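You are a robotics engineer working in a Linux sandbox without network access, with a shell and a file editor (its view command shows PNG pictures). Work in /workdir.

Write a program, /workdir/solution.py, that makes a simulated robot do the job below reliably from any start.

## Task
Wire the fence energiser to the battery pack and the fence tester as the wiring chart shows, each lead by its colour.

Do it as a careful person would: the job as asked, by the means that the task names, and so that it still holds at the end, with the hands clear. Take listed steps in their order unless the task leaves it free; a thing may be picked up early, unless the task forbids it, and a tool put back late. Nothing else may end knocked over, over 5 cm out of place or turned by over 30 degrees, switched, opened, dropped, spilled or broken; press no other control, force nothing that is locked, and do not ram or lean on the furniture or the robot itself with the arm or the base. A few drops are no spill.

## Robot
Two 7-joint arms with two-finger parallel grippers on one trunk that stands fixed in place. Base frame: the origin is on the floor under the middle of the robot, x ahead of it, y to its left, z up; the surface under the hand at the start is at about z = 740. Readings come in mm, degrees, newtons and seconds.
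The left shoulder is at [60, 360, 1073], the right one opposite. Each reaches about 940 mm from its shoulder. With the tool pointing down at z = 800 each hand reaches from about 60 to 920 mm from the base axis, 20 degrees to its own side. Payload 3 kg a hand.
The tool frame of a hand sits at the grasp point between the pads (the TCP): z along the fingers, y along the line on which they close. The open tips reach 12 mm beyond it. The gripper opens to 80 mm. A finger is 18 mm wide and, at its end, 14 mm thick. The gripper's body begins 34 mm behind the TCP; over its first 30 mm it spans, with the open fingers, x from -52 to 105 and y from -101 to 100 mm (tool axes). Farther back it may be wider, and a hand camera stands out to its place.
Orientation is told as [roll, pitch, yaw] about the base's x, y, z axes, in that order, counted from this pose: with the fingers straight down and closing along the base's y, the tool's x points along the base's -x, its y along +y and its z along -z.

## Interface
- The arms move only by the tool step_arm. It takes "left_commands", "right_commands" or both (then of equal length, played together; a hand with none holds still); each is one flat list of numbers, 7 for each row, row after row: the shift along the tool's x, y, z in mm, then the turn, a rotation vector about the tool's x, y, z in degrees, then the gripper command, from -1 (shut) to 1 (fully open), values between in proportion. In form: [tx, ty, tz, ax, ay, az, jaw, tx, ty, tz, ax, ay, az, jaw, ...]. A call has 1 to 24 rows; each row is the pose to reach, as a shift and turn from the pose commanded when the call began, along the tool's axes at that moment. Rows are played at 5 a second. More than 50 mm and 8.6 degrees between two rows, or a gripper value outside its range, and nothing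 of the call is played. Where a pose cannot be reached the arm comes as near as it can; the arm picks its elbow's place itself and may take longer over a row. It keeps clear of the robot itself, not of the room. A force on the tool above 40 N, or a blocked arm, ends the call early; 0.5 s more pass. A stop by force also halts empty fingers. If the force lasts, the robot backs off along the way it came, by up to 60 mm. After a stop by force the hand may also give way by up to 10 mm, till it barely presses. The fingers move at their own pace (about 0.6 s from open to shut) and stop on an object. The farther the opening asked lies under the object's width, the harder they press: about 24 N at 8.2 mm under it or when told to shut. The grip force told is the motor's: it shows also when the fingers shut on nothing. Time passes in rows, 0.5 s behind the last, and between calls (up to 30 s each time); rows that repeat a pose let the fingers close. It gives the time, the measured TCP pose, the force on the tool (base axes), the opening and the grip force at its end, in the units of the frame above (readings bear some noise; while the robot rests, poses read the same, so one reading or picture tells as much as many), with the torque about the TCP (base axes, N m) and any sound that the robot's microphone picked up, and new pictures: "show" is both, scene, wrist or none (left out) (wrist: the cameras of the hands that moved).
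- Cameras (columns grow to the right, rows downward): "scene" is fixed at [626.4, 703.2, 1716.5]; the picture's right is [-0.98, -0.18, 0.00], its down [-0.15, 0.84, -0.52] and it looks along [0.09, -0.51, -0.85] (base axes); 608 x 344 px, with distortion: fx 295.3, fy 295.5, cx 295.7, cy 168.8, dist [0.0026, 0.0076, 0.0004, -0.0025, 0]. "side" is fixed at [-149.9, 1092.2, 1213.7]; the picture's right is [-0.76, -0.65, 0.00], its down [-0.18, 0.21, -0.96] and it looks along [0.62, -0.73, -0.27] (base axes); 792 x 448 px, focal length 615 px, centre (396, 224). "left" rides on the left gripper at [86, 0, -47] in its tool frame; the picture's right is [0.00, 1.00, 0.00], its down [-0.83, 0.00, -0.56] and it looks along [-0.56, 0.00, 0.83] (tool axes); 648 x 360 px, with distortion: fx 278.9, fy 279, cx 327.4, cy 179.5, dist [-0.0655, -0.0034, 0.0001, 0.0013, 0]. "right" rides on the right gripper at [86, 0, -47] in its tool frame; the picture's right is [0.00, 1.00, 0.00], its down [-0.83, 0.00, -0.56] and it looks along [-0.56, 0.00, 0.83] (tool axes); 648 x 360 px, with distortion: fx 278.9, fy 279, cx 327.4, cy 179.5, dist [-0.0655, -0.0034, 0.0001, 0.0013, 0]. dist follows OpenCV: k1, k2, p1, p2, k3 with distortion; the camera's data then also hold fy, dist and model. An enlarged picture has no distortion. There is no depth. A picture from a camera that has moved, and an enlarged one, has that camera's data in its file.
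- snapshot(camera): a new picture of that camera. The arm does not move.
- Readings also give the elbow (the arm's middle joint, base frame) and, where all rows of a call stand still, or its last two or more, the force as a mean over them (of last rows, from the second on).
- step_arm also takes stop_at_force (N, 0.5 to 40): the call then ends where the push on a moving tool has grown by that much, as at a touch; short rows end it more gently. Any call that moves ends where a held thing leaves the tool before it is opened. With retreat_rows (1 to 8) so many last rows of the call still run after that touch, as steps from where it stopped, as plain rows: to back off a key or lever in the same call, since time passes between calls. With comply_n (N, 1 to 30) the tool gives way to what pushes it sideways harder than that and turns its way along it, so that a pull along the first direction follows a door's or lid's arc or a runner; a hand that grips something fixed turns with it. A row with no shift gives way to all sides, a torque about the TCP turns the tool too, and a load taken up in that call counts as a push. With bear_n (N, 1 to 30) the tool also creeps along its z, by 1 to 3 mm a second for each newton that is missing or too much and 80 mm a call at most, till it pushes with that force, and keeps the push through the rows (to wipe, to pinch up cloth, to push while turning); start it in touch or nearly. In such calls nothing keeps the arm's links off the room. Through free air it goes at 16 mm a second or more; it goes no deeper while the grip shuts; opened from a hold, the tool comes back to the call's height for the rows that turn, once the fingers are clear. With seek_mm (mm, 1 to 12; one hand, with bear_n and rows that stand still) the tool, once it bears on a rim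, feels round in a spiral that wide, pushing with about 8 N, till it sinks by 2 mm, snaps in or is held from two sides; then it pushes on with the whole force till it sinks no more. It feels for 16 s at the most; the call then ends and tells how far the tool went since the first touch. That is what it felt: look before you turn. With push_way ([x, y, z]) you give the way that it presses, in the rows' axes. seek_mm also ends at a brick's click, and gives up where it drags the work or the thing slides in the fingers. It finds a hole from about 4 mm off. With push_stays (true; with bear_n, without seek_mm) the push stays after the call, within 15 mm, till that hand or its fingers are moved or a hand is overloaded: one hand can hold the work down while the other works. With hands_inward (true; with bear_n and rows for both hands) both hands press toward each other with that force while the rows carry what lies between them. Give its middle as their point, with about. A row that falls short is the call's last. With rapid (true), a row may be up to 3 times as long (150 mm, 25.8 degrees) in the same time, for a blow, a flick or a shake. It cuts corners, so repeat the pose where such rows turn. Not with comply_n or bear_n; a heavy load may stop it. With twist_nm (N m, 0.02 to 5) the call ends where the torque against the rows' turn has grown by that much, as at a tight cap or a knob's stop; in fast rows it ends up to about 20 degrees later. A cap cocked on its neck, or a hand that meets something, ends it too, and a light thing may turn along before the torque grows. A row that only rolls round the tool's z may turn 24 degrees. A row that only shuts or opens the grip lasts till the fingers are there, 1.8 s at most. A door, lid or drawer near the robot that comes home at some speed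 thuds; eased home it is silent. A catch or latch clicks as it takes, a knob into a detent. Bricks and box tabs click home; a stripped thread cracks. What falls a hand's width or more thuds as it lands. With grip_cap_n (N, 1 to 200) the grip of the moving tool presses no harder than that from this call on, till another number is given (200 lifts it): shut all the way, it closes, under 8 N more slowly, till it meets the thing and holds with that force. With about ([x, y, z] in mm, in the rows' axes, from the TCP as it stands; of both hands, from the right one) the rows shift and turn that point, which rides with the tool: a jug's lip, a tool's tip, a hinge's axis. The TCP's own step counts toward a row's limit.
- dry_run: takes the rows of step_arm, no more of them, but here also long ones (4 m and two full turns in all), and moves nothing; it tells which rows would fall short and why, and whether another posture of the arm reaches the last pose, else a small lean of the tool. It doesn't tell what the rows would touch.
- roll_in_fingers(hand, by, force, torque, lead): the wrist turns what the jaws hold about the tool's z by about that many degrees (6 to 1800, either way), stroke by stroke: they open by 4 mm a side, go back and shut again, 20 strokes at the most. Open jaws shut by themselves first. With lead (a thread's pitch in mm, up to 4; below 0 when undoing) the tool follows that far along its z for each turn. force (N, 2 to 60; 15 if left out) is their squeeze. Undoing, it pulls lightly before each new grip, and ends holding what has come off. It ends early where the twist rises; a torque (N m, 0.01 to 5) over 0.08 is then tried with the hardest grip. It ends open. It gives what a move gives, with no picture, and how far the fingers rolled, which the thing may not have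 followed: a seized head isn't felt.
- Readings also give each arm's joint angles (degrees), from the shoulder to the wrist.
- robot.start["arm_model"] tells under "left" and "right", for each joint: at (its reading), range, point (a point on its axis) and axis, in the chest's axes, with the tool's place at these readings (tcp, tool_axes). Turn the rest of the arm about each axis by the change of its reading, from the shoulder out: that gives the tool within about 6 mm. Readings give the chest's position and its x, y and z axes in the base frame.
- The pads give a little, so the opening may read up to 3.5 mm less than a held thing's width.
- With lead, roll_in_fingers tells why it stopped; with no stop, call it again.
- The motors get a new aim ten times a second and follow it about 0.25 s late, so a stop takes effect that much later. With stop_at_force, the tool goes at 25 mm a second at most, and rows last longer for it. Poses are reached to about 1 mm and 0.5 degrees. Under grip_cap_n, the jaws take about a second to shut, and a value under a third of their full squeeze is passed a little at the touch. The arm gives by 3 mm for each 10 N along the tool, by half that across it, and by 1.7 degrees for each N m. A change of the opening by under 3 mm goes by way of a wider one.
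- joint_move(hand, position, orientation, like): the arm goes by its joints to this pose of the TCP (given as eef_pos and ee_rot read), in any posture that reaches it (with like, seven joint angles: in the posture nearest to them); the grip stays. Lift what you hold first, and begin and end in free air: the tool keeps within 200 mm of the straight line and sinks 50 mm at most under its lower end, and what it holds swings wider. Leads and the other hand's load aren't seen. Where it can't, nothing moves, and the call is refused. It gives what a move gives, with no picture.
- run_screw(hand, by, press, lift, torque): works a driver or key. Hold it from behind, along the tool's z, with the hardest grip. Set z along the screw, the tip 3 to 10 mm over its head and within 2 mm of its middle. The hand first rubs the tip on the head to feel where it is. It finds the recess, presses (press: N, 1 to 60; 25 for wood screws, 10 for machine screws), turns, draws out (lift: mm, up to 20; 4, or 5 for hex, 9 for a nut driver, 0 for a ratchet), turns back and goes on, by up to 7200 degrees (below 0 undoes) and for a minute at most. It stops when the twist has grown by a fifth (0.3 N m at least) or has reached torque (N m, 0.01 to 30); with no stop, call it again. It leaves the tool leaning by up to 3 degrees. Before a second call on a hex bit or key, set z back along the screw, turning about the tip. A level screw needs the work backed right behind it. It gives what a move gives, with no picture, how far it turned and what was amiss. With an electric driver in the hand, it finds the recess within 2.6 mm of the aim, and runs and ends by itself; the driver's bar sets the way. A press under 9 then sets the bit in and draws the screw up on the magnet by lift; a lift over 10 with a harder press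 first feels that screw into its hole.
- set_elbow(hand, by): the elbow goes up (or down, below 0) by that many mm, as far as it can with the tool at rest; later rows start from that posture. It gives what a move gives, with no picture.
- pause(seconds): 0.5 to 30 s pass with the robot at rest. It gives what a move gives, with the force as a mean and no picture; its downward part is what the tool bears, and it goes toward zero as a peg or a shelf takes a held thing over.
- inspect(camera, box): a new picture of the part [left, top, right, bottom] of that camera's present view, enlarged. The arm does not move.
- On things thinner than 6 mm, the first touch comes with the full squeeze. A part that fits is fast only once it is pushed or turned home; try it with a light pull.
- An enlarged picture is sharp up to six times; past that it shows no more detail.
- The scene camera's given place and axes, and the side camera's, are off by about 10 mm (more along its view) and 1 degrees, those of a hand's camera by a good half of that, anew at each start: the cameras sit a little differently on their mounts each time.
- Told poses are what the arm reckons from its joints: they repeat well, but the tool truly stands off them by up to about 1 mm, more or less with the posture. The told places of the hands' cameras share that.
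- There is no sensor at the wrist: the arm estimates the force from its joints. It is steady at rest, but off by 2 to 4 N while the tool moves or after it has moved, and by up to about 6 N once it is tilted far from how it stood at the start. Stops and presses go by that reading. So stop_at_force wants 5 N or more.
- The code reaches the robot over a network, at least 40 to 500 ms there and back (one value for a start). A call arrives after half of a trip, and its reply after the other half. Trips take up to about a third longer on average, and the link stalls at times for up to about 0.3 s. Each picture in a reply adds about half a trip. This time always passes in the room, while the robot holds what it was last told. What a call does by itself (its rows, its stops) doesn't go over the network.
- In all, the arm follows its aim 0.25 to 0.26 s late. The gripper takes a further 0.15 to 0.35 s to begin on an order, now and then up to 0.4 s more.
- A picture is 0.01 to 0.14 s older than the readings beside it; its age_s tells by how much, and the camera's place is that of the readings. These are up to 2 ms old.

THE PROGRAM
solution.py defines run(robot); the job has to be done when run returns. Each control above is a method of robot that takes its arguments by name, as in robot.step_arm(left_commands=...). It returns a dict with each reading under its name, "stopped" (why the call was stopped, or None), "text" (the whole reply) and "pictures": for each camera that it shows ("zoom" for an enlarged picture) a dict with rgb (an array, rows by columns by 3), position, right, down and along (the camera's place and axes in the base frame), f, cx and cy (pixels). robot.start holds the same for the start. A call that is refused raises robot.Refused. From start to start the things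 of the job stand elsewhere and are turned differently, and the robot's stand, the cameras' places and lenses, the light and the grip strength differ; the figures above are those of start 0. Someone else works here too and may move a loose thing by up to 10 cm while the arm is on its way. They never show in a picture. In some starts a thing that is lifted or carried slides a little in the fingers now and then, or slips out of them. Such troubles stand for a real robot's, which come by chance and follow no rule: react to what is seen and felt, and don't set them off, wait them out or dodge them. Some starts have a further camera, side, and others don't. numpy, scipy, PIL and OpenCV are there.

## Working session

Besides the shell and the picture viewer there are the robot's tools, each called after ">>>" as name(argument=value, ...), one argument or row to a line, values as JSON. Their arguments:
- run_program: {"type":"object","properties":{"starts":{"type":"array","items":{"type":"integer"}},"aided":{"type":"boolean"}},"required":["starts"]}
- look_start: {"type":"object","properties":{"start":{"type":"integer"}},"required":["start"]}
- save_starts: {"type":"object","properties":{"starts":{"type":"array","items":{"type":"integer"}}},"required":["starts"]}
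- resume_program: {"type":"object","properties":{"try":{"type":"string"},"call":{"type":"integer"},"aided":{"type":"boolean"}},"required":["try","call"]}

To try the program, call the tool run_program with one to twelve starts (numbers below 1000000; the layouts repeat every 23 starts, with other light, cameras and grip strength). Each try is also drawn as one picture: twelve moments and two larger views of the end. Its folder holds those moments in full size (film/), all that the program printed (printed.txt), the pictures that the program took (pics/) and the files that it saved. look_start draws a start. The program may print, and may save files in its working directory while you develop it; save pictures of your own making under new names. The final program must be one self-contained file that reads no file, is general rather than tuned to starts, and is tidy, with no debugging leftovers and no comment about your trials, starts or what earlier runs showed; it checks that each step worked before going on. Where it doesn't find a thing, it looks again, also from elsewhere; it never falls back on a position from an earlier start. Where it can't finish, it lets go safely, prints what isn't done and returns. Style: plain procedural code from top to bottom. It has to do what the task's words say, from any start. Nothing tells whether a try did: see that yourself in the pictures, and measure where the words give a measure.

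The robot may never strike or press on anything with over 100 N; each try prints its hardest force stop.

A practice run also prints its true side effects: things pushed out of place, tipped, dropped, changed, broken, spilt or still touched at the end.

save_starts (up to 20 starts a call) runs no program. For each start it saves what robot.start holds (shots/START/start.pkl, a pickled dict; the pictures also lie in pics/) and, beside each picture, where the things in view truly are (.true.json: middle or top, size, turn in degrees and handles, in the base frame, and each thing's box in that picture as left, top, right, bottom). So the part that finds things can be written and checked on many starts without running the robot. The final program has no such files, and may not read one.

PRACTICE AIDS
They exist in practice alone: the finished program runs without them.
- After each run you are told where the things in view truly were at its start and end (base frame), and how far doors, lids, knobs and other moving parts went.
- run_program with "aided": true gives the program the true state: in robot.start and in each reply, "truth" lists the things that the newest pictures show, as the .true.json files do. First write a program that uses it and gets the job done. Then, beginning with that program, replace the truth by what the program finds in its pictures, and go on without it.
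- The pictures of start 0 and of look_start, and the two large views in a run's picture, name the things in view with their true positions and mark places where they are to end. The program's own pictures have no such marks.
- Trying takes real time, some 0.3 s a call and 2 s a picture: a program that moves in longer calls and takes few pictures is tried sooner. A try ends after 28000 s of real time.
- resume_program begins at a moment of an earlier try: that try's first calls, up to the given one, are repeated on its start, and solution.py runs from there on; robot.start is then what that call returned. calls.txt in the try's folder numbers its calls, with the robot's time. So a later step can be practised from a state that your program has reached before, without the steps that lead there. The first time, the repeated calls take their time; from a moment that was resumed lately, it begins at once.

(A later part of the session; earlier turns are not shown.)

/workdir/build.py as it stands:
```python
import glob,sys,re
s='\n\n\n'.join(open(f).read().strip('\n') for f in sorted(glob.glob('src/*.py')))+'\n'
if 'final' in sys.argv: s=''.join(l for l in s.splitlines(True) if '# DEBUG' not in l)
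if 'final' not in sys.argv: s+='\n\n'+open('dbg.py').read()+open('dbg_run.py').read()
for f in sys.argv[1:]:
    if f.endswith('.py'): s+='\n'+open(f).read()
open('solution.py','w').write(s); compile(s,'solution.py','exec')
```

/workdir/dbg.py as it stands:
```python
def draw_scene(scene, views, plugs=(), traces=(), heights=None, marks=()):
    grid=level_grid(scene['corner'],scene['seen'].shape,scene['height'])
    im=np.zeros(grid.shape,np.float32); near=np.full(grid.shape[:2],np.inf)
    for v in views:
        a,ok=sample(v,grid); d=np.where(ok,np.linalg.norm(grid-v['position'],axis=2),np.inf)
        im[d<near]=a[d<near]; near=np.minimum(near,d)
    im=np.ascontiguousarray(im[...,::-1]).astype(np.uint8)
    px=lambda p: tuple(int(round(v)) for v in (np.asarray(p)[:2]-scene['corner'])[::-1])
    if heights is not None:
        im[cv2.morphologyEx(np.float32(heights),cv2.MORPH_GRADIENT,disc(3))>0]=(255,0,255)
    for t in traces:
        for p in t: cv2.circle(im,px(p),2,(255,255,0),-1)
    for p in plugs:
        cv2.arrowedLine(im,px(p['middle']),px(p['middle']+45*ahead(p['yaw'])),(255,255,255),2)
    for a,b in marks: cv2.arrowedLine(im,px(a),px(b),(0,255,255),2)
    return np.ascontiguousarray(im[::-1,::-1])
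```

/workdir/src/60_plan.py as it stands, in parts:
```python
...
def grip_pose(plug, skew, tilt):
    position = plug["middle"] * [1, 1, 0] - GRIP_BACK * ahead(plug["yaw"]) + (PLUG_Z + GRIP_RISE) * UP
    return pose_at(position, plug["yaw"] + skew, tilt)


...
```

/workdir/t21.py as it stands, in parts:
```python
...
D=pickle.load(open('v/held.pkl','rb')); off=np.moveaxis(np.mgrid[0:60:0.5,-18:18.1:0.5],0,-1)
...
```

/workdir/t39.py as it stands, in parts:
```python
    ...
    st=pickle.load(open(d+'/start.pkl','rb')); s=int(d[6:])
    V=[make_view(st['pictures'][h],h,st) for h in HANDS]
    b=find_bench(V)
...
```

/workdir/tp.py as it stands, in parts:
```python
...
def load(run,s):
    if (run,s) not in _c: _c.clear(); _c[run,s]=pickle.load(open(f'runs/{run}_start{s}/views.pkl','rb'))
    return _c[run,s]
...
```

View /workdir/v/a.png

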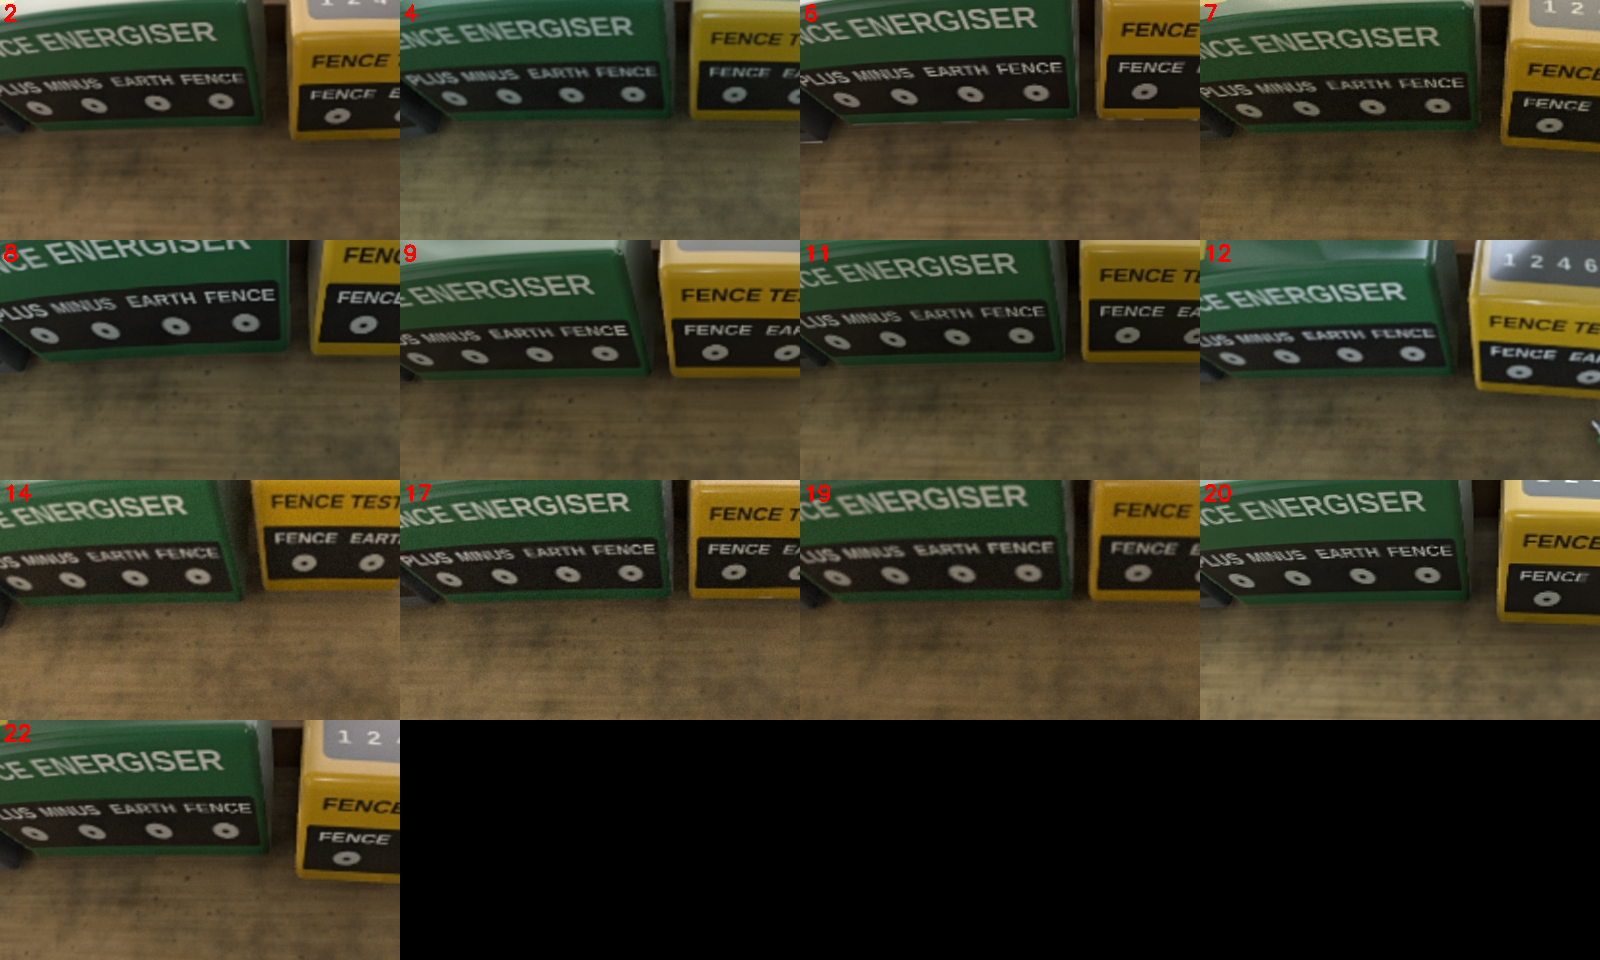

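```bash
cd /workdir && python - <<'E'
import glob,cv2,pickle,numpy as np
best={}
for f in glob.glob('shots/*/start.pkl'):
    s=int(f.split('/')[1]); S=pickle.load(open(f,'rb'))
    for cam in ('side','scene'):
        p=S['pictures'].get(cam)
        if not p: continue
        d=np.array([990,100,900.])-p['position']; z=d@p['along']; u=p['cx']+p['f']*(d@p['right'])/z; v=p['cy']+p['f']*(d@p['down'])/z
        H,W=p['rgb'].shape[:2]; r=p['f']*300/z
        if not (0.5*r<u<W-0.5*r and 0.4*r<v<H-0.3*r): continue
        q=r*(-d/np.linalg.norm(d))@np.array([-0.87,0,0.5])
        if q>best.get(s%23,(0,))[0]:
            best[s%23]=(q,cv2.getRectSubPix(np.ascontiguousarray(p['rgb'][...,::-1]),(int(2*r),int(1.4*r)),(u,v)))
T=[]
for k in [2,4,6,7,8,9,11,12,14,17,19,20,22]:
    if k not in best: print('none',k); continue
    im=cv2.resize(best[k][1],(340,238),interpolation=cv2.INTER_CUBIC); cv2.putText(im,str(k),(3,20),0,0.7,(0,0,255),2); T.append(im)
T+= [np.zeros_like(T[0])]*(15-len(T))
cv2.imwrite('v/b.png',np.vstack([np.hstack(T[i:i+5]) for i in range(0,15,5)]))
E
```

```text
(no output)
```

View /workdir/v/b.png

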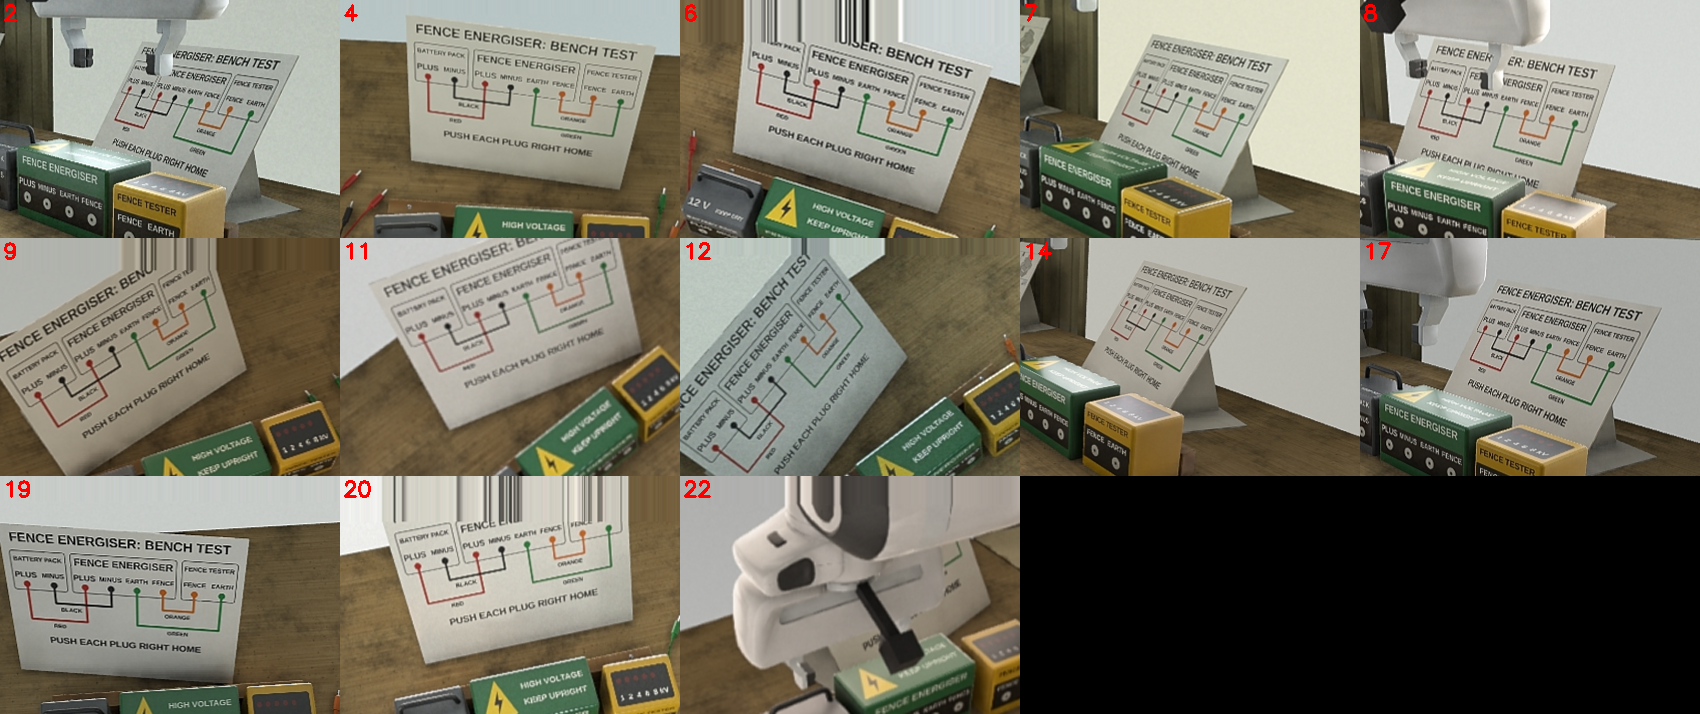

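>>> run_program(
  starts=[46014,46008,46000,46007,46017,46012,46004,46011,46002,46010,46022,46009],
)

```text
start 46014: the program ran to its end; ended at 675 s after 285 calls; force stops 0; side effects: none; picture: runs/046_start46014/film.png
truly, at the start (base frame, mm): red lead middle [755.0, 563.0, 743.0]; red plug middle [878.0, 566.0, 746.0], turned -105.0 degrees; red plug middle [861.0, 500.0, 746.0], turned -105.0 degrees; black lead middle [677.0, 627.0, 744.0]; black plug middle [801.0, 637.0, 746.0], turned -101.0 degrees; black plug middle [787.0, 571.0, 746.0], turned -102.0 degrees; green lead middle [570.0, -98.0, 741.0]; green plug middle [690.0, -67.0, 746.0], turned -91.0 degrees; green plug middle [688.0, -135.0, 746.0], turned -91.0 degrees; orange lead middle [751.0, -149.0, 743.0]; orange plug middle [874.0, -110.0, 746.0], turned -114.0 degrees; orange plug middle [847.0, -172.0, 746.0], turned -114.0 degrees; fence tester middle [795.0, 20.0, 795.0], turned -90.0 degrees; battery pack middle [761.0, 382.0, 811.0], turned -88.0 degrees
truly, at the end (base frame, mm): red lead middle [603.0, 329.0, 757.0]; red plug middle [701.0, 407.0, 780.0], turned -88.0 degrees; red plug middle [730.0, 277.0, 780.0], turned -89.0 degrees; black lead middle [603.0, 283.0, 757.0]; black plug middle [702.0, 355.0, 780.0], turned -89.0 degrees; black plug middle [731.0, 228.0, 780.0], turned -89.0 degrees; green lead middle [622.0, 85.0, 759.0]; green plug middle [732.0, 176.0, 780.0], turned -89.0 degrees; green plug middle [733.0, -6.0, 780.0], turned -90.0 degrees; orange lead middle [621.0, 61.0, 760.0]; orange plug middle [732.0, 127.0, 780.0], turned -90.0 degrees; orange plug middle [733.0, 46.0, 780.0], turned -90.0 degrees; battery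 pack middle [765.0, 382.0, 811.0], turned -89.0 degrees; label middle [788.0, 795.0, 815.0], turned -90.0 degrees; fence tester middle [796.0, 20.0, 795.0], turned -90.0 degrees; follower middle [755.0, -400.0, 760.0], turned -90.0 degrees

start 46008: the program ran to its end; ended at 627 s after 273 calls; force stops 0; side effects: none; picture: runs/046_start46008/film.png
truly, at the start (base frame, mm): red lead middle [633.0, 397.0, 743.0]; red plug middle [746.0, 448.0, 746.0], turned -82.0 degrees; red plug middle [755.0, 380.0, 746.0], turned -82.0 degrees; black lead middle [795.0, 498.0, 743.0]; black plug middle [894.0, 561.0, 746.0], turned -65.0 degrees; black plug middle [923.0, 500.0, 746.0], turned -65.0 degrees; green lead middle [757.0, -172.0, 746.0]; green plug middle [887.0, -175.0, 746.0], turned -126.0 degrees; green plug middle [847.0, -230.0, 746.0], turned -126.0 degrees; orange lead middle [602.0, -261.0, 743.0]; orange plug middle [711.0, -204.0, 746.0], turned -78.0 degrees; orange plug middle [725.0, -270.0, 746.0], turned -78.0 degrees; fence tester middle [789.0, -79.0, 795.0], turned -90.0 degrees; fence energiser middle [789.0, 104.0, 800.0], turned -88.0 degrees
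truly, at the end (base frame, mm): red lead middle [605.0, 237.0, 757.0]; red plug middle [712.0, 312.0, 780.0], turned -88.0 degrees; red plug middle [727.0, 178.0, 780.0], turned -89.0 degrees; black lead middle [607.0, 198.0, 758.0]; black plug middle [713.0, 260.0, 780.0], turned -88.0 degrees; black plug middle [728.0, 129.0, 780.0], turned -89.0 degrees; green lead middle [623.0, -27.0, 758.0]; green plug middle [729.0, 77.0, 780.0], turned -89.0 degrees; green plug middle [733.0, -105.0, 780.0], turned -91.0 degrees; orange lead middle [615.0, -11.0, 759.0]; orange plug middle [731.0, 28.0, 780.0], turned -89.0 degrees; orange plug middle [733.0, -53.0, 780.0], turned -89.0 degrees; battery pack middle [776.0, 288.0, 811.0], turned -88.0 degrees; label middle [788.0, 695.0, 815.0], turned -90.0 degrees; fence tester middle [796.0, -79.0, 795.0], turned -90.0 degrees; follower middle [755.0, -500.0, 760.0], turned -90.0 degrees

start 46000: the program ran to its end; ended at 706 s after 307 calls; force stops 0; side effects: none; picture: runs/046_start46000/film.png
truly, at the start (base frame, mm): red lead middle [761.0, 380.0, 743.0]; red plug middle [866.0, 436.0, 746.0], turned -70.0 degrees; red plug middle [889.0, 372.0, 746.0], turned -70.0 degrees; black lead middle [601.0, 591.0, 743.0]; black plug middle [716.0, 546.0, 746.0], turned -127.0 degrees; black plug middle [675.0, 491.0, 746.0], turned -127.0 degrees; green lead middle [752.0, -232.0, 744.0]; green plug middle [865.0, -185.0, 746.0], turned -81.0 degrees; green plug middle [876.0, -252.0, 746.0], turned -81.0 degrees; orange lead middle [657.0, -276.0, 743.0]; orange plug middle [762.0, -210.0, 746.0], turned -74.0 degrees; orange plug middle [781.0, -275.0, 746.0], turned -74.0 degrees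; battery pack middle [795.0, 280.0, 811.0], turned -90.0 degrees; fence tester middle [795.0, -80.0, 795.0], turned -90.0 degrees; fence energiser middle [795.0, 100.0, 800.0], turned -90.0 degrees
truly, at the end (base frame, mm): red lead middle [618.0, 246.0, 759.0]; red plug middle [732.0, 305.0, 780.0], turned -90.0 degrees; red plug middle [733.0, 175.0, 780.0], turned -90.0 degrees; black lead middle [617.0, 189.0, 760.0]; black plug middle [732.0, 254.0, 780.0], turned -90.0 degrees; black plug middle [733.0, 126.0, 780.0], turned -90.0 degrees; green lead middle [622.0, -10.0, 759.0]; green plug middle [733.0, 74.0, 780.0], turned -90.0 degrees; green plug middle [733.0, -106.0, 780.0], turned -90.0 degrees; orange lead middle [617.0, -10.0, 760.0]; orange plug middle [733.0, 25.0, 780.0], turned -90.0 degrees; orange plug middle [733.0, -54.0, 780.0], turned -90.0 degrees; label middle [788.0, 695.0, 815.0], turned -90.0 degrees; battery pack middle [795.0, 280.0, 811.0], turned -90.0 degrees; fence tester middle [796.0, -80.0, 795.0], turned -90.0 degrees; follower middle [755.0, -500.0, 760.0], turned -90.0 degrees

start 46007: the program ran to its end; ended at 683 s after 298 calls; force stops 0; side effects: none; picture: runs/046_start46007/film.png
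truly, at the start (base frame, mm): red lead middle [596.0, 438.0, 743.0]; red plug middle [719.0, 452.0, 746.0], turned -99.0 degrees; red plug middle [708.0, 385.0, 746.0], turned -99.0 degrees; black lead middle [700.0, 462.0, 744.0]; black plug middle [821.0, 484.0, 746.0], turned -94.0 degrees; black plug middle [816.0, 416.0, 746.0], turned -94.0 degrees; green lead middle [657.0, -191.0, 743.0]; green plug middle [779.0, -175.0, 746.0], turned -99.0 degrees; green plug middle [769.0, -243.0, 746.0], turned -99.0 degrees; orange lead middle [811.0, -350.0, 743.0]; orange plug middle [916.0, -284.0, 746.0], turned -74.0 degrees; orange plug middle [934.0, -349.0, 746.0], turned -74.0 degrees; fence tester middle [776.0, -86.0, 795.0], turned -94.0 degrees; battery pack middle [790.0, 284.0, 811.0], turned -89.0 degrees; fence energiser middle [795.0, 100.0, 800.0], turned -90.0 degrees
truly, at the end (base frame, mm): red lead middle [615.0, 234.0, 760.0]; red plug middle [727.0, 309.0, 780.0], turned -88.0 degrees; red plug middle [733.0, 175.0, 780.0], turned -90.0 degrees; black lead middle [616.0, 184.0, 758.0]; black plug middle [728.0, 257.0, 780.0], turned -89.0 degrees; black plug middle [733.0, 126.0, 780.0], turned -90.0 degrees; green lead middle [618.0, -8.0, 759.0]; green plug middle [733.0, 74.0, 780.0], turned -90.0 degrees; green plug middle [725.0, -106.0, 780.0], turned -96.0 degrees; orange lead middle [615.0, -16.0, 760.0]; orange plug middle [733.0, 25.0, 780.0], turned -90.0 degrees; orange plug middle [730.0, -55.0, 780.0], turned -95.0 degrees; label middle [788.0, 695.0, 815.0], turned -90.0 degrees; fence tester middle [790.0, -87.0, 795.0], turned -96.0 degrees; battery pack middle [790.0, 284.0, 811.0], turned -89.0 degrees; follower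 middle [755.0, -500.0, 760.0], turned -90.0 degrees

start 46017: the program ran to its end; ended at 622 s after 263 calls; force stops 0; side effects: none; picture: runs/046_start46017/film.png
truly, at the start (base frame, mm): red lead middle [579.0, 337.0, 742.0]; red plug middle [702.0, 350.0, 746.0], turned -100.0 degrees; red plug middle [691.0, 284.0, 746.0], turned -100.0 degrees; black lead middle [607.0, 564.0, 743.0]; black plug middle [730.0, 578.0, 746.0], turned -99.0 degrees; black plug middle [719.0, 511.0, 746.0], turned -99.0 degrees; green lead middle [681.0, -181.0, 745.0]; green plug middle [801.0, -182.0, 746.0], turned -104.0 degrees; green plug middle [785.0, -248.0, 746.0], turned -104.0 degrees; orange lead middle [573.0, -167.0, 742.0]; orange plug middle [695.0, -148.0, 746.0], turned -97.0 degrees; orange plug middle [687.0, -215.0, 746.0], turned -97.0 degrees; battery pack middle [795.0, 280.0, 811.0], turned -90.0 degrees; fence energiser middle [795.0, 100.0, 800.0], turned -90.0 degrees; label middle [788.0, 695.0, 815.0], turned -90.0 degrees
truly, at the end (base frame, mm): red lead middle [618.0, 238.0, 759.0]; red plug middle [732.0, 305.0, 780.0], turned -89.0 degrees; red plug middle [733.0, 175.0, 780.0], turned -90.0 degrees; black lead middle [617.0, 189.0, 760.0]; black plug middle [733.0, 253.0, 779.0], turned -90.0 degrees; black plug middle [733.0, 126.0, 780.0], turned -90.0 degrees; green lead middle [623.0, -12.0, 759.0]; green plug middle [733.0, 74.0, 780.0], turned -90.0 degrees; green plug middle [733.0, -106.0, 780.0], turned -90.0 degrees; orange lead middle [616.0, -11.0, 759.0]; orange plug middle [733.0, 25.0, 780.0], turned -90.0 degrees; orange plug middle [733.0, -54.0, 780.0], turned -89.0 degrees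; label middle [788.0, 695.0, 815.0], turned -90.0 degrees; battery pack middle [796.0, 279.0, 811.0], turned -90.0 degrees; fence tester middle [796.0, -80.0, 795.0], turned -90.0 degrees; follower middle [755.0, -500.0, 760.0], turned -90.0 degrees

start 46012: the program ran to its end; ended at 738 s after 296 calls; force stops 1, the hardest at 40 N; side effects: none; picture: runs/046_start46012/film.png
truly, at the start (base frame, mm): red lead middle [636.0, 406.0, 743.0]; red plug middle [756.0, 435.0, 746.0], turned -93.0 degrees; red plug middle [754.0, 366.0, 746.0], turned -91.0 degrees; black lead middle [711.0, 414.0, 744.0]; black plug middle [812.0, 472.0, 746.0], turned -79.0 degrees; black plug middle [844.0, 402.0, 746.0], turned -81.0 degrees; green lead middle [596.0, -223.0, 743.0]; green plug middle [680.0, -132.0, 746.0], turned -59.0 degrees; green plug middle [715.0, -190.0, 746.0], turned -59.0 degrees; orange lead middle [773.0, -226.0, 743.0]; orange plug middle [900.0, -207.0, 746.0], turned -108.0 degrees; orange plug middle [879.0, -271.0, 746.0], turned -108.0 degrees; fence tester middle [777.0, -85.0, 795.0], turned -95.0 degrees
truly, at the end (base frame, mm): red lead middle [618.0, 237.0, 760.0]; red plug middle [732.0, 305.0, 780.0], turned -90.0 degrees; red plug middle [733.0, 175.0, 780.0], turned -90.0 degrees; black lead middle [618.0, 183.0, 759.0]; black plug middle [732.0, 253.0, 780.0], turned -90.0 degrees; black plug middle [733.0, 126.0, 780.0], turned -90.0 degrees; green lead middle [618.0, -10.0, 758.0]; green plug middle [733.0, 74.0, 780.0], turned -90.0 degrees; green plug middle [725.0, -105.0, 780.0], turned -96.0 degrees; orange lead middle [615.0, -18.0, 760.0]; orange plug middle [733.0, 25.0, 780.0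], turned -90.0 degrees; orange plug middle [730.0, -54.0, 780.0], turned -94.0 degrees; label middle [788.0, 695.0, 815.0], turned -90.0 degrees; fence tester middle [791.0, -85.0, 795.0], turned -95.0 degrees; battery pack middle [795.0, 280.0, 811.0], turned -90.0 degrees; follower middle [755.0, -500.0, 760.0], turned -90.0 degrees

start 46004: the program ran to its end; ended at 859 s after 331 calls; force stops 0; side effects: none; picture: runs/046_start46004/film.png
truly, at the start (base frame, mm): red lead middle [810.0, 469.0, 743.0]; red plug middle [925.0, 428.0, 746.0], turned -126.0 degrees; red plug middle [887.0, 371.0, 746.0], turned -127.0 degrees; black lead middle [745.0, 483.0, 745.0]; black plug middle [869.0, 491.0, 747.0], turned -100.0 degrees; black plug middle [854.0, 425.0, 747.0], turned -102.0 degrees; green lead middle [800.0, -209.0, 745.0]; green plug middle [917.0, -188.0, 746.0], turned -101.0 degrees; green plug middle [918.0, -257.0, 746.0], turned -98.0 degrees; orange lead middle [728.0, -193.0, 743.0]; orange plug middle [851.0, -209.0, 746.0], turned -109.0 degrees; orange plug middle [824.0, -268.0, 746.0], turned -110.0 degrees; battery pack middle [777.0, 285.0, 811.0], turned -84.0 degrees
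truly, at the end (base frame, mm): red lead middle [608.0, 224.0, 760.0]; red plug middle [712.0, 304.0, 780.0], turned -84.0 degrees; red plug middle [733.0, 175.0, 780.0], turned -90.0 degrees; black lead middle [611.0, 175.0, 758.0]; black plug middle [717.0, 252.0, 780.0], turned -84.0 degrees; black plug middle [733.0, 126.0, 780.0], turned -90.0 degrees; green lead middle [622.0, -16.0, 759.0]; green plug middle [733.0, 73.0, 780.0], turned -90.0 degrees; green plug middle [733.0, -106.0, 780.0], turned -90.0 degrees; orange lead middle [617.0, -8.0, 760.0]; orange plug middle [733.0, 25.0, 780.0], turned -90.0 degrees; orange plug middle [733.0, -54.0, 780.0], turned -90.0 degrees; battery pack middle [777.0, 285.0, 811.0], turned -84.0 degrees; label middle [788.0, 695.0, 815.0], turned -90.0 degrees; fence tester middle [796.0, -80.0, 795.0], turned -90.0 degrees; follower middle [755.0, -500.0, 760.0], turned -90.0 degrees

start 46011: the program ran to its end; ended at 642 s after 267 calls; force stops 0; side effects: none; picture: runs/046_start46011/film.png
truly, at the start (base frame, mm): red lead middle [777.0, 394.0, 743.0]; red plug middle [882.0, 461.0, 746.0], turned -73.0 degrees; red plug middle [901.0, 395.0, 746.0], turned -73.0 degrees; black lead middle [596.0, 561.0, 743.0]; black plug middle [718.0, 541.0, 746.0], turned -115.0 degrees; black plug middle [689.0, 480.0, 746.0], turned -115.0 degrees; green lead middle [631.0, -213.0, 743.0]; green plug middle [751.0, -181.0, 746.0], turned -91.0 degrees; green plug middle [750.0, -249.0, 746.0], turned -91.0 degrees; orange lead middle [728.0, -322.0, 743.0]; orange plug middle [839.0, -269.0, 746.0], turned -80.0 degrees; orange plug middle [851.0, -336.0, 746.0], turned -80.0 degrees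; fence tester middle [795.0, -80.0, 795.0], turned -90.0 degrees
truly, at the end (base frame, mm): red lead middle [618.0, 237.0, 759.0]; red plug middle [732.0, 305.0, 780.0], turned -90.0 degrees; red plug middle [733.0, 175.0, 780.0], turned -90.0 degrees; black lead middle [617.0, 189.0, 760.0]; black plug middle [732.0, 254.0, 780.0], turned -90.0 degrees; black plug middle [733.0, 126.0, 780.0], turned -90.0 degrees; green lead middle [622.0, -15.0, 759.0]; green plug middle [733.0, 74.0, 780.0], turned -90.0 degrees; green plug middle [733.0, -106.0, 780.0], turned -90.0 degrees; orange lead middle [616.0, -14.0, 760.0]; orange plug middle [733.0, 25.0, 780.0], turned -90.0 degrees; orange plug middle [733.0, -54.0, 780.0], turned -90.0 degrees; label middle [788.0, 695.0, 815.0], turned -90.0 degrees; battery pack middle [795.0, 280.0, 811.0], turned -90.0 degrees; fence tester middle [796.0, -80.0, 795.0], turned -90.0 degrees; follower middle [755.0, -500.0, 760.0], turned -90.0 degrees

start 46002: the program ran to its end; ended at 622 s after 265 calls; force stops 0; side effects: none; picture: runs/046_start46002/film.png
truly, at the start (base frame, mm): red lead middle [728.0, 383.0, 743.0]; red plug middle [832.0, 448.0, 746.0], turned -71.0 degrees; red plug middle [853.0, 383.0, 746.0], turned -71.0 degrees; black lead middle [763.0, 523.0, 743.0]; black plug middle [866.0, 591.0, 746.0], turned -73.0 degrees; black plug middle [886.0, 526.0, 746.0], turned -73.0 degrees; green lead middle [588.0, -226.0, 743.0]; green plug middle [708.0, -196.0, 746.0], turned -92.0 degrees; green plug middle [705.0, -264.0, 747.0], turned -92.0 degrees; orange lead middle [693.0, -284.0, 743.0]; orange plug middle [787.0, -205.0, 746.0], turned -66.0 degrees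; orange plug middle [815.0, -267.0, 746.0], turned -66.0 degrees; fence tester middle [781.0, -86.0, 795.0], turned -88.0 degrees; fence energiser middle [795.0, 100.0, 800.0], turned -90.0 degrees
truly, at the end (base frame, mm): red lead middle [615.0, 239.0, 759.0]; red plug middle [726.0, 309.0, 780.0], turned -86.0 degrees; red plug middle [733.0, 175.0, 780.0], turned -90.0 degrees; black lead middle [616.0, 186.0, 760.0]; black plug middle [730.0, 257.0, 780.0], turned -87.0 degrees; black plug middle [733.0, 126.0, 780.0], turned -90.0 degrees; green lead middle [623.0, -15.0, 759.0]; green plug middle [733.0, 74.0, 780.0], turned -90.0 degrees; green plug middle [733.0, -112.0, 780.0], turned -91.0 degrees; orange lead middle [617.0, -13.0, 760.0]; orange plug middle [733.0, 25.0, 780.0], turned -90.0 degrees; orange plug middle [733.0, -61.0, 780.0], turned -89.0 degrees; battery pack middle [791.0, 287.0, 811.0], turned -87.0 degrees; label middle [788.0, 695.0, 815.0], turned -90.0 degrees; fence tester middle [796.0, -87.0, 795.0], turned -90.0 degrees; follower middle [755.0, -500.0, 760.0], turned -90.0 degrees

start 46010: the program ran to its end; ended at 819 s after 315 calls; force stops 0; side effects: none; picture: runs/046_start46010/film.png
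truly, at the start (base frame, mm): red lead middle [756.0, 447.0, 746.0]; red plug middle [884.0, 458.0, 746.0], turned -116.0 degrees; red plug middle [855.0, 397.0, 746.0], turned -116.0 degrees; black lead middle [586.0, 421.0, 742.0]; black plug middle [694.0, 481.0, 746.0], turned -77.0 degrees; black plug middle [710.0, 415.0, 746.0], turned -77.0 degrees; green lead middle [632.0, -214.0, 743.0]; green plug middle [748.0, -170.0, 746.0], turned -85.0 degrees; green plug middle [754.0, -238.0, 746.0], turned -85.0 degrees; orange lead middle [773.0, -356.0, 743.0]; orange plug middle [846.0, -256.0, 746.0], turned -53.0 degrees; orange plug middle [888.0, -310.0, 746.0], turned -53.0 degrees; fence tester middle [795.0, -80.0, 795.0], turned -90.0 degrees
truly, at the end (base frame, mm): red lead middle [619.0, 218.0, 760.0]; red plug middle [727.0, 306.0, 780.0], turned -89.0 degrees; red plug middle [733.0, 175.0, 780.0], turned -90.0 degrees; black lead middle [616.0, 184.0, 760.0]; black plug middle [729.0, 254.0, 780.0], turned -89.0 degrees; black plug middle [733.0, 126.0, 780.0], turned -90.0 degrees; green lead middle [622.0, -13.0, 759.0]; green plug middle [733.0, 74.0, 780.0], turned -90.0 degrees; green plug middle [733.0, -106.0, 780.0], turned -90.0 degrees; orange lead middle [616.0, -14.0, 760.0]; orange plug middle [733.0, 25.0, 780.0], turned -90.0 degrees; orange plug middle [733.0, -54.0, 780.0], turned -91.0 degrees; label middle [788.0, 695.0, 815.0], turned -90.0 degrees; battery pack middle [791.0, 281.0, 811.0], turned -89.0 degrees; fence tester middle [796.0, -80.0, 795.0], turned -90.0 degrees; follower middle [755.0, -500.0, 760.0], turned -90.0 degrees

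start 46022: the program ran to its end; ended at 741 s after 284 calls; force stops 0; side effects: none; picture: runs/046_start46022/film.png
truly, at the start (base frame, mm): red lead middle [815.0, 389.0, 743.0]; red plug middle [920.0, 388.0, 746.0], turned -89.0 degrees; red plug middle [921.0, 320.0, 746.0], turned -89.0 degrees; black lead middle [738.0, 519.0, 743.0]; black plug middle [859.0, 546.0, 746.0], turned -94.0 degrees; black plug middle [855.0, 478.0, 746.0], turned -94.0 degrees; green lead middle [706.0, -237.0, 743.0]; green plug middle [817.0, -183.0, 746.0], turned -80.0 degrees; green plug middle [829.0, -249.0, 746.0], turned -80.0 degrees; orange lead middle [683.0, -356.0, 743.0]; orange plug middle [788.0, -291.0, 746.0], turned -74.0 degrees; orange plug middle [807.0, -356.0, 746.0], turned -74.0 degrees; battery pack middle [781.0, 282.0, 811.0], turned -89.0 degrees; fence energiser middle [795.0, 100.0, 800.0], turned -90.0 degrees
truly, at the end (base frame, mm): red lead middle [620.0, 255.0, 759.0]; red plug middle [717.0, 306.0, 780.0], turned -88.0 degrees; red plug middle [733.0, 175.0, 780.0], turned -90.0 degrees; black lead middle [611.0, 183.0, 759.0]; black plug middle [719.0, 255.0, 780.0], turned -89.0 degrees; black plug middle [733.0, 126.0, 780.0], turned -90.0 degrees; green lead middle [619.0, -12.0, 759.0]; green plug middle [733.0, 74.0, 780.0], turned -90.0 degrees; green plug middle [727.0, -111.0, 780.0], turned -95.0 degrees; orange lead middle [615.0, -14.0, 760.0]; orange plug middle [733.0, 25.0, 780.0], turned -90.0 degrees; orange plug middle [731.0, -60.0, 780.0], turned -93.0 degrees; battery pack middle [781.0, 282.0, 811.0], turned -89.0 degrees; fence tester middle [792.0, -90.0, 795.0], turned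 -94.0 degrees; label middle [788.0, 695.0, 815.0], turned -90.0 degrees; follower middle [755.0, -500.0, 760.0], turned -90.0 degrees

start 46009: the program ran to its end; ended at 933 s after 399 calls; force stops 0; side effects: none; picture: runs/046_start46009/film.png
truly, at the start (base frame, mm): red lead middle [636.0, 401.0, 744.0]; red plug middle [750.0, 448.0, 747.0], turned -81.0 degrees; red plug middle [757.0, 381.0, 746.0], turned -84.0 degrees; black lead middle [745.0, 451.0, 743.0]; black plug middle [856.0, 504.0, 746.0], turned -80.0 degrees; black plug middle [868.0, 437.0, 746.0], turned -81.0 degrees; green lead middle [784.0, -224.0, 743.0]; green plug middle [892.0, -163.0, 746.0], turned -76.0 degrees; green plug middle [908.0, -228.0, 746.0], turned -76.0 degrees; orange lead middle [715.0, -387.0, 743.0]; orange plug middle [791.0, -290.0, 746.0], turned -54.0 degrees; orange plug middle [831.0, -345.0, 746.0], turned -54.0 degrees; fence tester middle [795.0, -80.0, 795.0], turned -90.0 degrees; battery pack middle [795.0, 280.0, 811.0], turned -90.0 degrees; fence energiser middle [795.0, 100.0, 800.0], turned -90.0 degrees
truly, at the end (base frame, mm): red lead middle [618.0, 239.0, 759.0]; red plug middle [733.0, 306.0, 780.0], turned -90.0 degrees; red plug middle [733.0, 175.0, 780.0], turned -90.0 degrees; black lead middle [617.0, 187.0, 760.0]; black plug middle [732.0, 254.0, 779.0], turned -90.0 degrees; black plug middle [733.0, 126.0, 780.0], turned -90.0 degrees; green lead middle [622.0, -14.0, 759.0]; green plug middle [733.0, 74.0, 780.0], turned -90.0 degrees; green plug middle [733.0, -105.0, 780.0], turned -90.0 degrees; orange lead middle [616.0, -11.0, 760.0]; orange plug middle [733.0, 25.0, 780.0],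 turned -90.0 degrees; orange plug middle [733.0, -53.0, 780.0], turned -91.0 degrees; label middle [788.0, 695.0, 815.0], turned -90.0 degrees; battery pack middle [796.0, 280.0, 811.0], turned -90.0 degrees; fence tester middle [796.0, -80.0, 795.0], turned -90.0 degrees; follower middle [755.0, -500.0, 760.0], turned -90.0 degrees
```

```bash
cd /workdir && cat runs/046_*/printed.txt | head -5; cat > steps.py <<'E'
import sys,glob
for d in sorted(sum([glob.glob(f'runs/{a}') for a in sys.argv[1:]],[])):
    R=[l.split() for l in open(d+'/calls.txt')]; R=[(int(r[0]),float(r[1]),r[3]) for r in R]
    J=[i for i,r in enumerate(R) if r[2]=='joint_move'][2:]+[len(R)]
    out=[]
    for a,b in zip(J,J[1:]):
        seg=R[a:b]; D=[i for i,r in enumerate(seg) if r[2]=='dry_run']
        if not D: out.append(f'{seg[0][0]}:idle'); continue
        seg=seg[D[-1]:]; S=[i for i,r in enumerate(seg) if r[2]=='snapshot']
        if len(S)<2: out.append('?'); continue
        dt=lambda i,j:[round(seg[k][1]-seg[k-1][1],1) for k in range(i+1,j)]
        out.append(f'{seg[S[0]][0]}:{dt(S[0],S[1])}'+(f'+{len(dt(S[1],S[2]))}' if len(S)>3 else ''))
    print(d); print('  '+'\n  '.join(out))
E
python steps.py 046_start46012 046_start46009
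```

```text
runs/046_start46009
  29:[3.8, 1.8, 5.6, 0.9, 2.2]+8
  53:[3.8, 1.7, 5.6, 1.3, 1.8, 1.5, 3.8]
  70:[3.8, 1.7, 5.2, 2.2]+53
  138:[3.9, 1.2, 1.7, 4.7, 2.2]+8
  162:[3.8, 1.8, 8.6, 1.4, 2.0, 1.5, 5.0]
  179:[3.9, 1.8, 5.6, 2.2]+8
  202:[3.9, 1.7, 5.6, 2.0, 2.1]+40
  261:[3.7, 1.8, 9.8, 1.4, 1.8, 1.5, 4.6]
  278:[3.9, 1.7, 4.6, 2.1]+7
  300:[3.8, 1.8, 4.4, 2.1]+23
  338:[3.9, 1.8, 5.5, 2.4, 2.2]+7
  361:[3.8, 1.7, 4.8, 1.4, 1.7, 1.6, 2.9]
  378:[3.8, 1.8, 5.9, 1.9, 2.1]+7
runs/046_start46012
  29:[3.8, 1.1, 7.6, 1.4, 1.8, 1.5, 5.6]
  46:[3.9, 1.6, 4.9, 2.2]+12
  73:[3.8, 1.8, 5.5, 2.6, 2.1]+7
  96:[3.8, 1.8, 6.4, 1.4, 1.8, 1.6, 4.9]
  113:[3.9, 1.9, 5.0, 4.5]+7
  135:[3.9, 1.8, 4.7, 2.2]+7
  160:[3.9, 1.7, 5.6, 2.2]+14
  189:[3.8, 1.8, 3.8, 1.4, 1.7, 1.6, 3.7]
  206:[3.9, 1.9, 4.2, 2.1]+8
  229:[3.8, 1.2, 1.8, 10.8, 1.4, 1.8, 1.5, 5.2]
  247:[4.0, 1.7, 4.8, 2.2]+8
  270:[3.9, 1.1, 1.6, 5.6, 2.7, 2.2]+11
```

```bash
cd /workdir && cat > solution.py <<'E'
def run(robot):
    s = robot.start
    print(s.get("stopped"), s["time"], [ (h, s[h+"_eef_pos"], s[h+"_ee_rot"], s[h+"_contact_force"], s[h+"_width"]) for h in ("left",)])
E
ls runs/046_start46009/pics | grep png | tr '\n' ' '; python steps.py '039_*' '040_*' '046_*' | grep -o "+[0-9]*$" | sort -n | uniq -c | tr '\n' ' '
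```

```text
000_left.png 000_right.png 000_scene.png 000_side.png 004_left.png 007_left.png 009_left.png 012_left.png 016_right.png 019_right.png 021_right.png 024_right.png 027_left.png 030_left.png 034_left.png 039_left.png 047_left.png 059_left.png 062_left.png 065_left.png 071_left.png 081_left.png 083_left.png 087_left.png 092_left.png 098_left.png 160_left.png 162_left.png 166_left.png 170_left.png 177_left.png 187_left.png 190_left.png 193_left.png 197_left.png 207_left.png 209_left.png 212_left.png 216_left.png 222_left.png 232_left.png 234_left.png 237_left.png 242_left.png 248_left.png 292_left.png 296_right.png 298_right.png 301_right.png 305_right.png 314_right.png 316_right.png 319_right.png 324_right.png 329_right.png 338_right.png 340_right.png 343_right.png 347_right.png 352_right.png 378_right.png 380_right.png 383_right.png 387_right.png 394_right.png 402_right.png 404_right.png 407_right.png 411_right.png 420_right.png 422_right.png 425_right.png 429_right.png 436_right.png 444_right.png 447_left.png 450_right.png       6 +10       5 +11       3 +12       1 +14       1 +16       1 +23       1 +26       1 +29       1 +40       1 +52       1 +53     158 +7      96 +8      14 +9 
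```

>>> resume_program(
  try="046_start46012",
  call=31,
)

```text
start 46012: the program ran to its end; ended at 88 s after 0 calls; force stops 1, the hardest at 40 N; side effects: none; picture: runs/047_start46012/film.png
truly, at the start (base frame, mm): red lead middle [636.0, 406.0, 743.0]; red plug middle [756.0, 435.0, 746.0], turned -93.0 degrees; red plug middle [754.0, 366.0, 746.0], turned -91.0 degrees; black lead middle [711.0, 414.0, 744.0]; black plug middle [812.0, 472.0, 746.0], turned -79.0 degrees; black plug middle [844.0, 402.0, 746.0], turned -81.0 degrees; green lead middle [596.0, -223.0, 743.0]; green plug middle [680.0, -132.0, 746.0], turned -59.0 degrees; green plug middle [715.0, -190.0, 746.0], turned -59.0 degrees; orange lead middle [773.0, -226.0, 743.0]; orange plug middle [900.0, -207.0, 746.0], turned -108.0 degrees; orange plug middle [879.0, -271.0, 746.0], turned -108.0 degrees; fence tester middle [777.0, -85.0, 795.0], turned -95.0 degrees
truly, at the end (base frame, mm): red lead middle [636.0, 406.0, 743.0]; red plug middle [756.0, 435.0, 746.0], turned -93.0 degrees; red plug middle [754.0, 366.0, 747.0], turned -90.0 degrees; black lead middle [710.0, 414.0, 744.0]; black plug middle [810.0, 472.0, 747.0], turned -79.0 degrees; black plug middle [842.0, 402.0, 747.0], turned -82.0 degrees; green lead middle [596.0, -223.0, 743.0]; green plug middle [680.0, -132.0, 746.0], turned -59.0 degrees; green plug middle [715.0, -190.0, 746.0], turned -59.0 degrees; orange lead middle [773.0, -226.0, 743.0]; orange plug middle [900.0, -207.0, 746.0], turned -108.0 degrees; orange plug middle [879.0, -271.0, 746.0], turned -108.0 degrees; battery pack middle [795.0, 280.0, 811.0], turned -90.0 degrees; fence tester middle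 [777.0, -85.0, 795.0], turned -95.0 degrees; fence energiser middle [795.0, 100.0, 800.0], turned -90.0 degrees; label middle [788.0, 695.0, 815.0], turned -90.0 degrees
stopped in row 1 (left hand): the force on the tool passed its limit at 40 N (the readings are from after the stop); the commanded pose is now the measured one 87.6 [('left', [638.0, 393.6, 753.1], [0.3, 0.0, -65.0], [-0.7, 1.2, 0.4], 9.4)]
```

>>> resume_program(
  try="046_start46009",
  call=77,
)

```text
start 46009: the program ran to its end; ended at 196 s after 0 calls; force stops 0; side effects: fe red lead a is still touched; picture: runs/048_start46009/film.png
truly, at the start (base frame, mm): red lead middle [636.0, 401.0, 744.0]; red plug middle [750.0, 448.0, 747.0], turned -81.0 degrees; red plug middle [757.0, 381.0, 746.0], turned -84.0 degrees; black lead middle [745.0, 451.0, 743.0]; black plug middle [856.0, 504.0, 746.0], turned -80.0 degrees; black plug middle [868.0, 437.0, 746.0], turned -81.0 degrees; green lead middle [784.0, -224.0, 743.0]; green plug middle [892.0, -163.0, 746.0], turned -76.0 degrees; green plug middle [908.0, -228.0, 746.0], turned -76.0 degrees; orange lead middle [715.0, -387.0, 743.0]; orange plug middle [791.0, -290.0, 746.0], turned -54.0 degrees; orange plug middle [831.0, -345.0, 746.0], turned -54.0 degrees; fence tester middle [795.0, -80.0, 795.0], turned -90.0 degrees; battery pack middle [795.0, 280.0, 811.0], turned -90.0 degrees; fence energiser middle [795.0, 100.0, 800.0], turned -90.0 degrees
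truly, at the end (base frame, mm): red lead middle [613.0, 235.0, 758.0]; red plug middle [722.0, 306.0, 779.0], turned -90.0 degrees; red plug middle [733.0, 175.0, 780.0], turned -90.0 degrees; black lead middle [745.0, 450.0, 743.0]; black plug middle [856.0, 504.0, 746.0], turned -80.0 degrees; black plug middle [867.0, 437.0, 746.0], turned -81.0 degrees; green lead middle [784.0, -224.0, 743.0]; green plug middle [892.0, -163.0, 746.0], turned -76.0 degrees; green plug middle [908.0, -228.0, 746.0], turned -76.0 degrees; orange lead middle [715.0, -387.0, 743.0]; orange plug middle [791.0, -290.0, 746.0], turned -54.0 degrees; orange plug middle [831.0, -345.0, 746.0], turned -54.0 degrees; battery pack middle [795.0, 280.0, 811.0], turned -90.0 degrees; fence energiser middle [795.0, 100.0, 800.0], turned -90.0 degrees; fence tester middle [795.0, -80.0, 795.0], turned -90.0 degrees; wiring chart middle [1039.0, 165.0, 873.0], turned -74.0 degrees
stopped in row 11 (left hand): the force on the tool changed by as much as was asked; the commanded pose now lies on the row's line, as far along as the tool got 196.0 [('left', [713.3, 306.2, 788.4], [-0.2, 43.0, -180.0], [-2.4, 0.7, -2.3], 11.7)]
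```

```bash
cd /workdir && python build.py && python steps.py '039_*' '040_*' '046_*' | grep -E "^runs|\+[1-9][0-9]$" | grep -B1 -E "\+(1[2-9]|[2-9][0-9])$" | grep -v "^--" | tr '\n' ' ' | sed 's/runs/\nruns/g'
```

```text
runs/039_start1045   148:[3.9, 1.7, 3.1, 2.1]+52 
runs/040_start728   131:[3.6, 1.7, 4.5, 3.8]+12 
runs/040_start735   195:[3.6, 1.5, 4.6, 2.0]+29   47:[3.9, 1.7, 5.5, 2.1]+10   169:[3.8, 1.7, 4.7, 2.2]+12 
runs/046_start46000   46:[3.6, 1.7, 4.4, 2.2]+16   173:[3.7, 1.7, 5.6, 0.8, 2.0]+26 
runs/046_start46009   70:[3.8, 1.7, 5.2, 2.2]+53   202:[3.9, 1.7, 5.6, 2.0, 2.1]+40   300:[3.8, 1.8, 4.4, 2.1]+23 
runs/046_start46012   46:[3.9, 1.6, 4.9, 2.2]+12   160:[3.9, 1.7, 5.6, 2.2]+14 
```

>>> run_program(
  starts=[46009],
)

```text
start 46009: the program ran to its end; ended at 704 s after 287 calls; force stops 0; side effects: none; picture: runs/049_start46009/film.png
truly, at the start (base frame, mm): red lead middle [636.0, 401.0, 744.0]; red plug middle [750.0, 448.0, 747.0], turned -81.0 degrees; red plug middle [757.0, 381.0, 746.0], turned -84.0 degrees; black lead middle [745.0, 451.0, 743.0]; black plug middle [856.0, 504.0, 746.0], turned -80.0 degrees; black plug middle [868.0, 437.0, 746.0], turned -81.0 degrees; green lead middle [784.0, -224.0, 743.0]; green plug middle [892.0, -163.0, 746.0], turned -76.0 degrees; green plug middle [908.0, -228.0, 746.0], turned -76.0 degrees; orange lead middle [715.0, -387.0, 743.0]; orange plug middle [791.0, -290.0, 746.0], turned -54.0 degrees; orange plug middle [831.0, -345.0, 746.0], turned -54.0 degrees; fence tester middle [795.0, -80.0, 795.0], turned -90.0 degrees; battery pack middle [795.0, 280.0, 811.0], turned -90.0 degrees; fence energiser middle [795.0, 100.0, 800.0], turned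 -90.0 degrees
truly, at the end (base frame, mm): red lead middle [618.0, 239.0, 759.0]; red plug middle [732.0, 306.0, 780.0], turned -90.0 degrees; red plug middle [733.0, 175.0, 780.0], turned -90.0 degrees; black lead middle [617.0, 186.0, 760.0]; black plug middle [732.0, 254.0, 780.0], turned -90.0 degrees; black plug middle [733.0, 126.0, 780.0], turned -90.0 degrees; green lead middle [622.0, -14.0, 759.0]; green plug middle [733.0, 74.0, 780.0], turned -90.0 degrees; green plug middle [733.0, -106.0, 780.0], turned -90.0 degrees; orange lead middle [616.0, -12.0, 760.0]; orange plug middle [733.0, 25.0, 780.0], turned -90.0 degrees; orange plug middle [733.0, -54.0, 780.0], turned -90.0 degrees; label middle [788.0, 695.0, 815.0], turned -90.0 degrees; battery pack middle [795.0, 280.0, 811.0], turned -90.0 degrees; fence tester middle [796.0, -80.0, 795.0], turned -90.0 degrees; follower middle [755.0, -500.0, 760.0], turned -90.0 degrees
```

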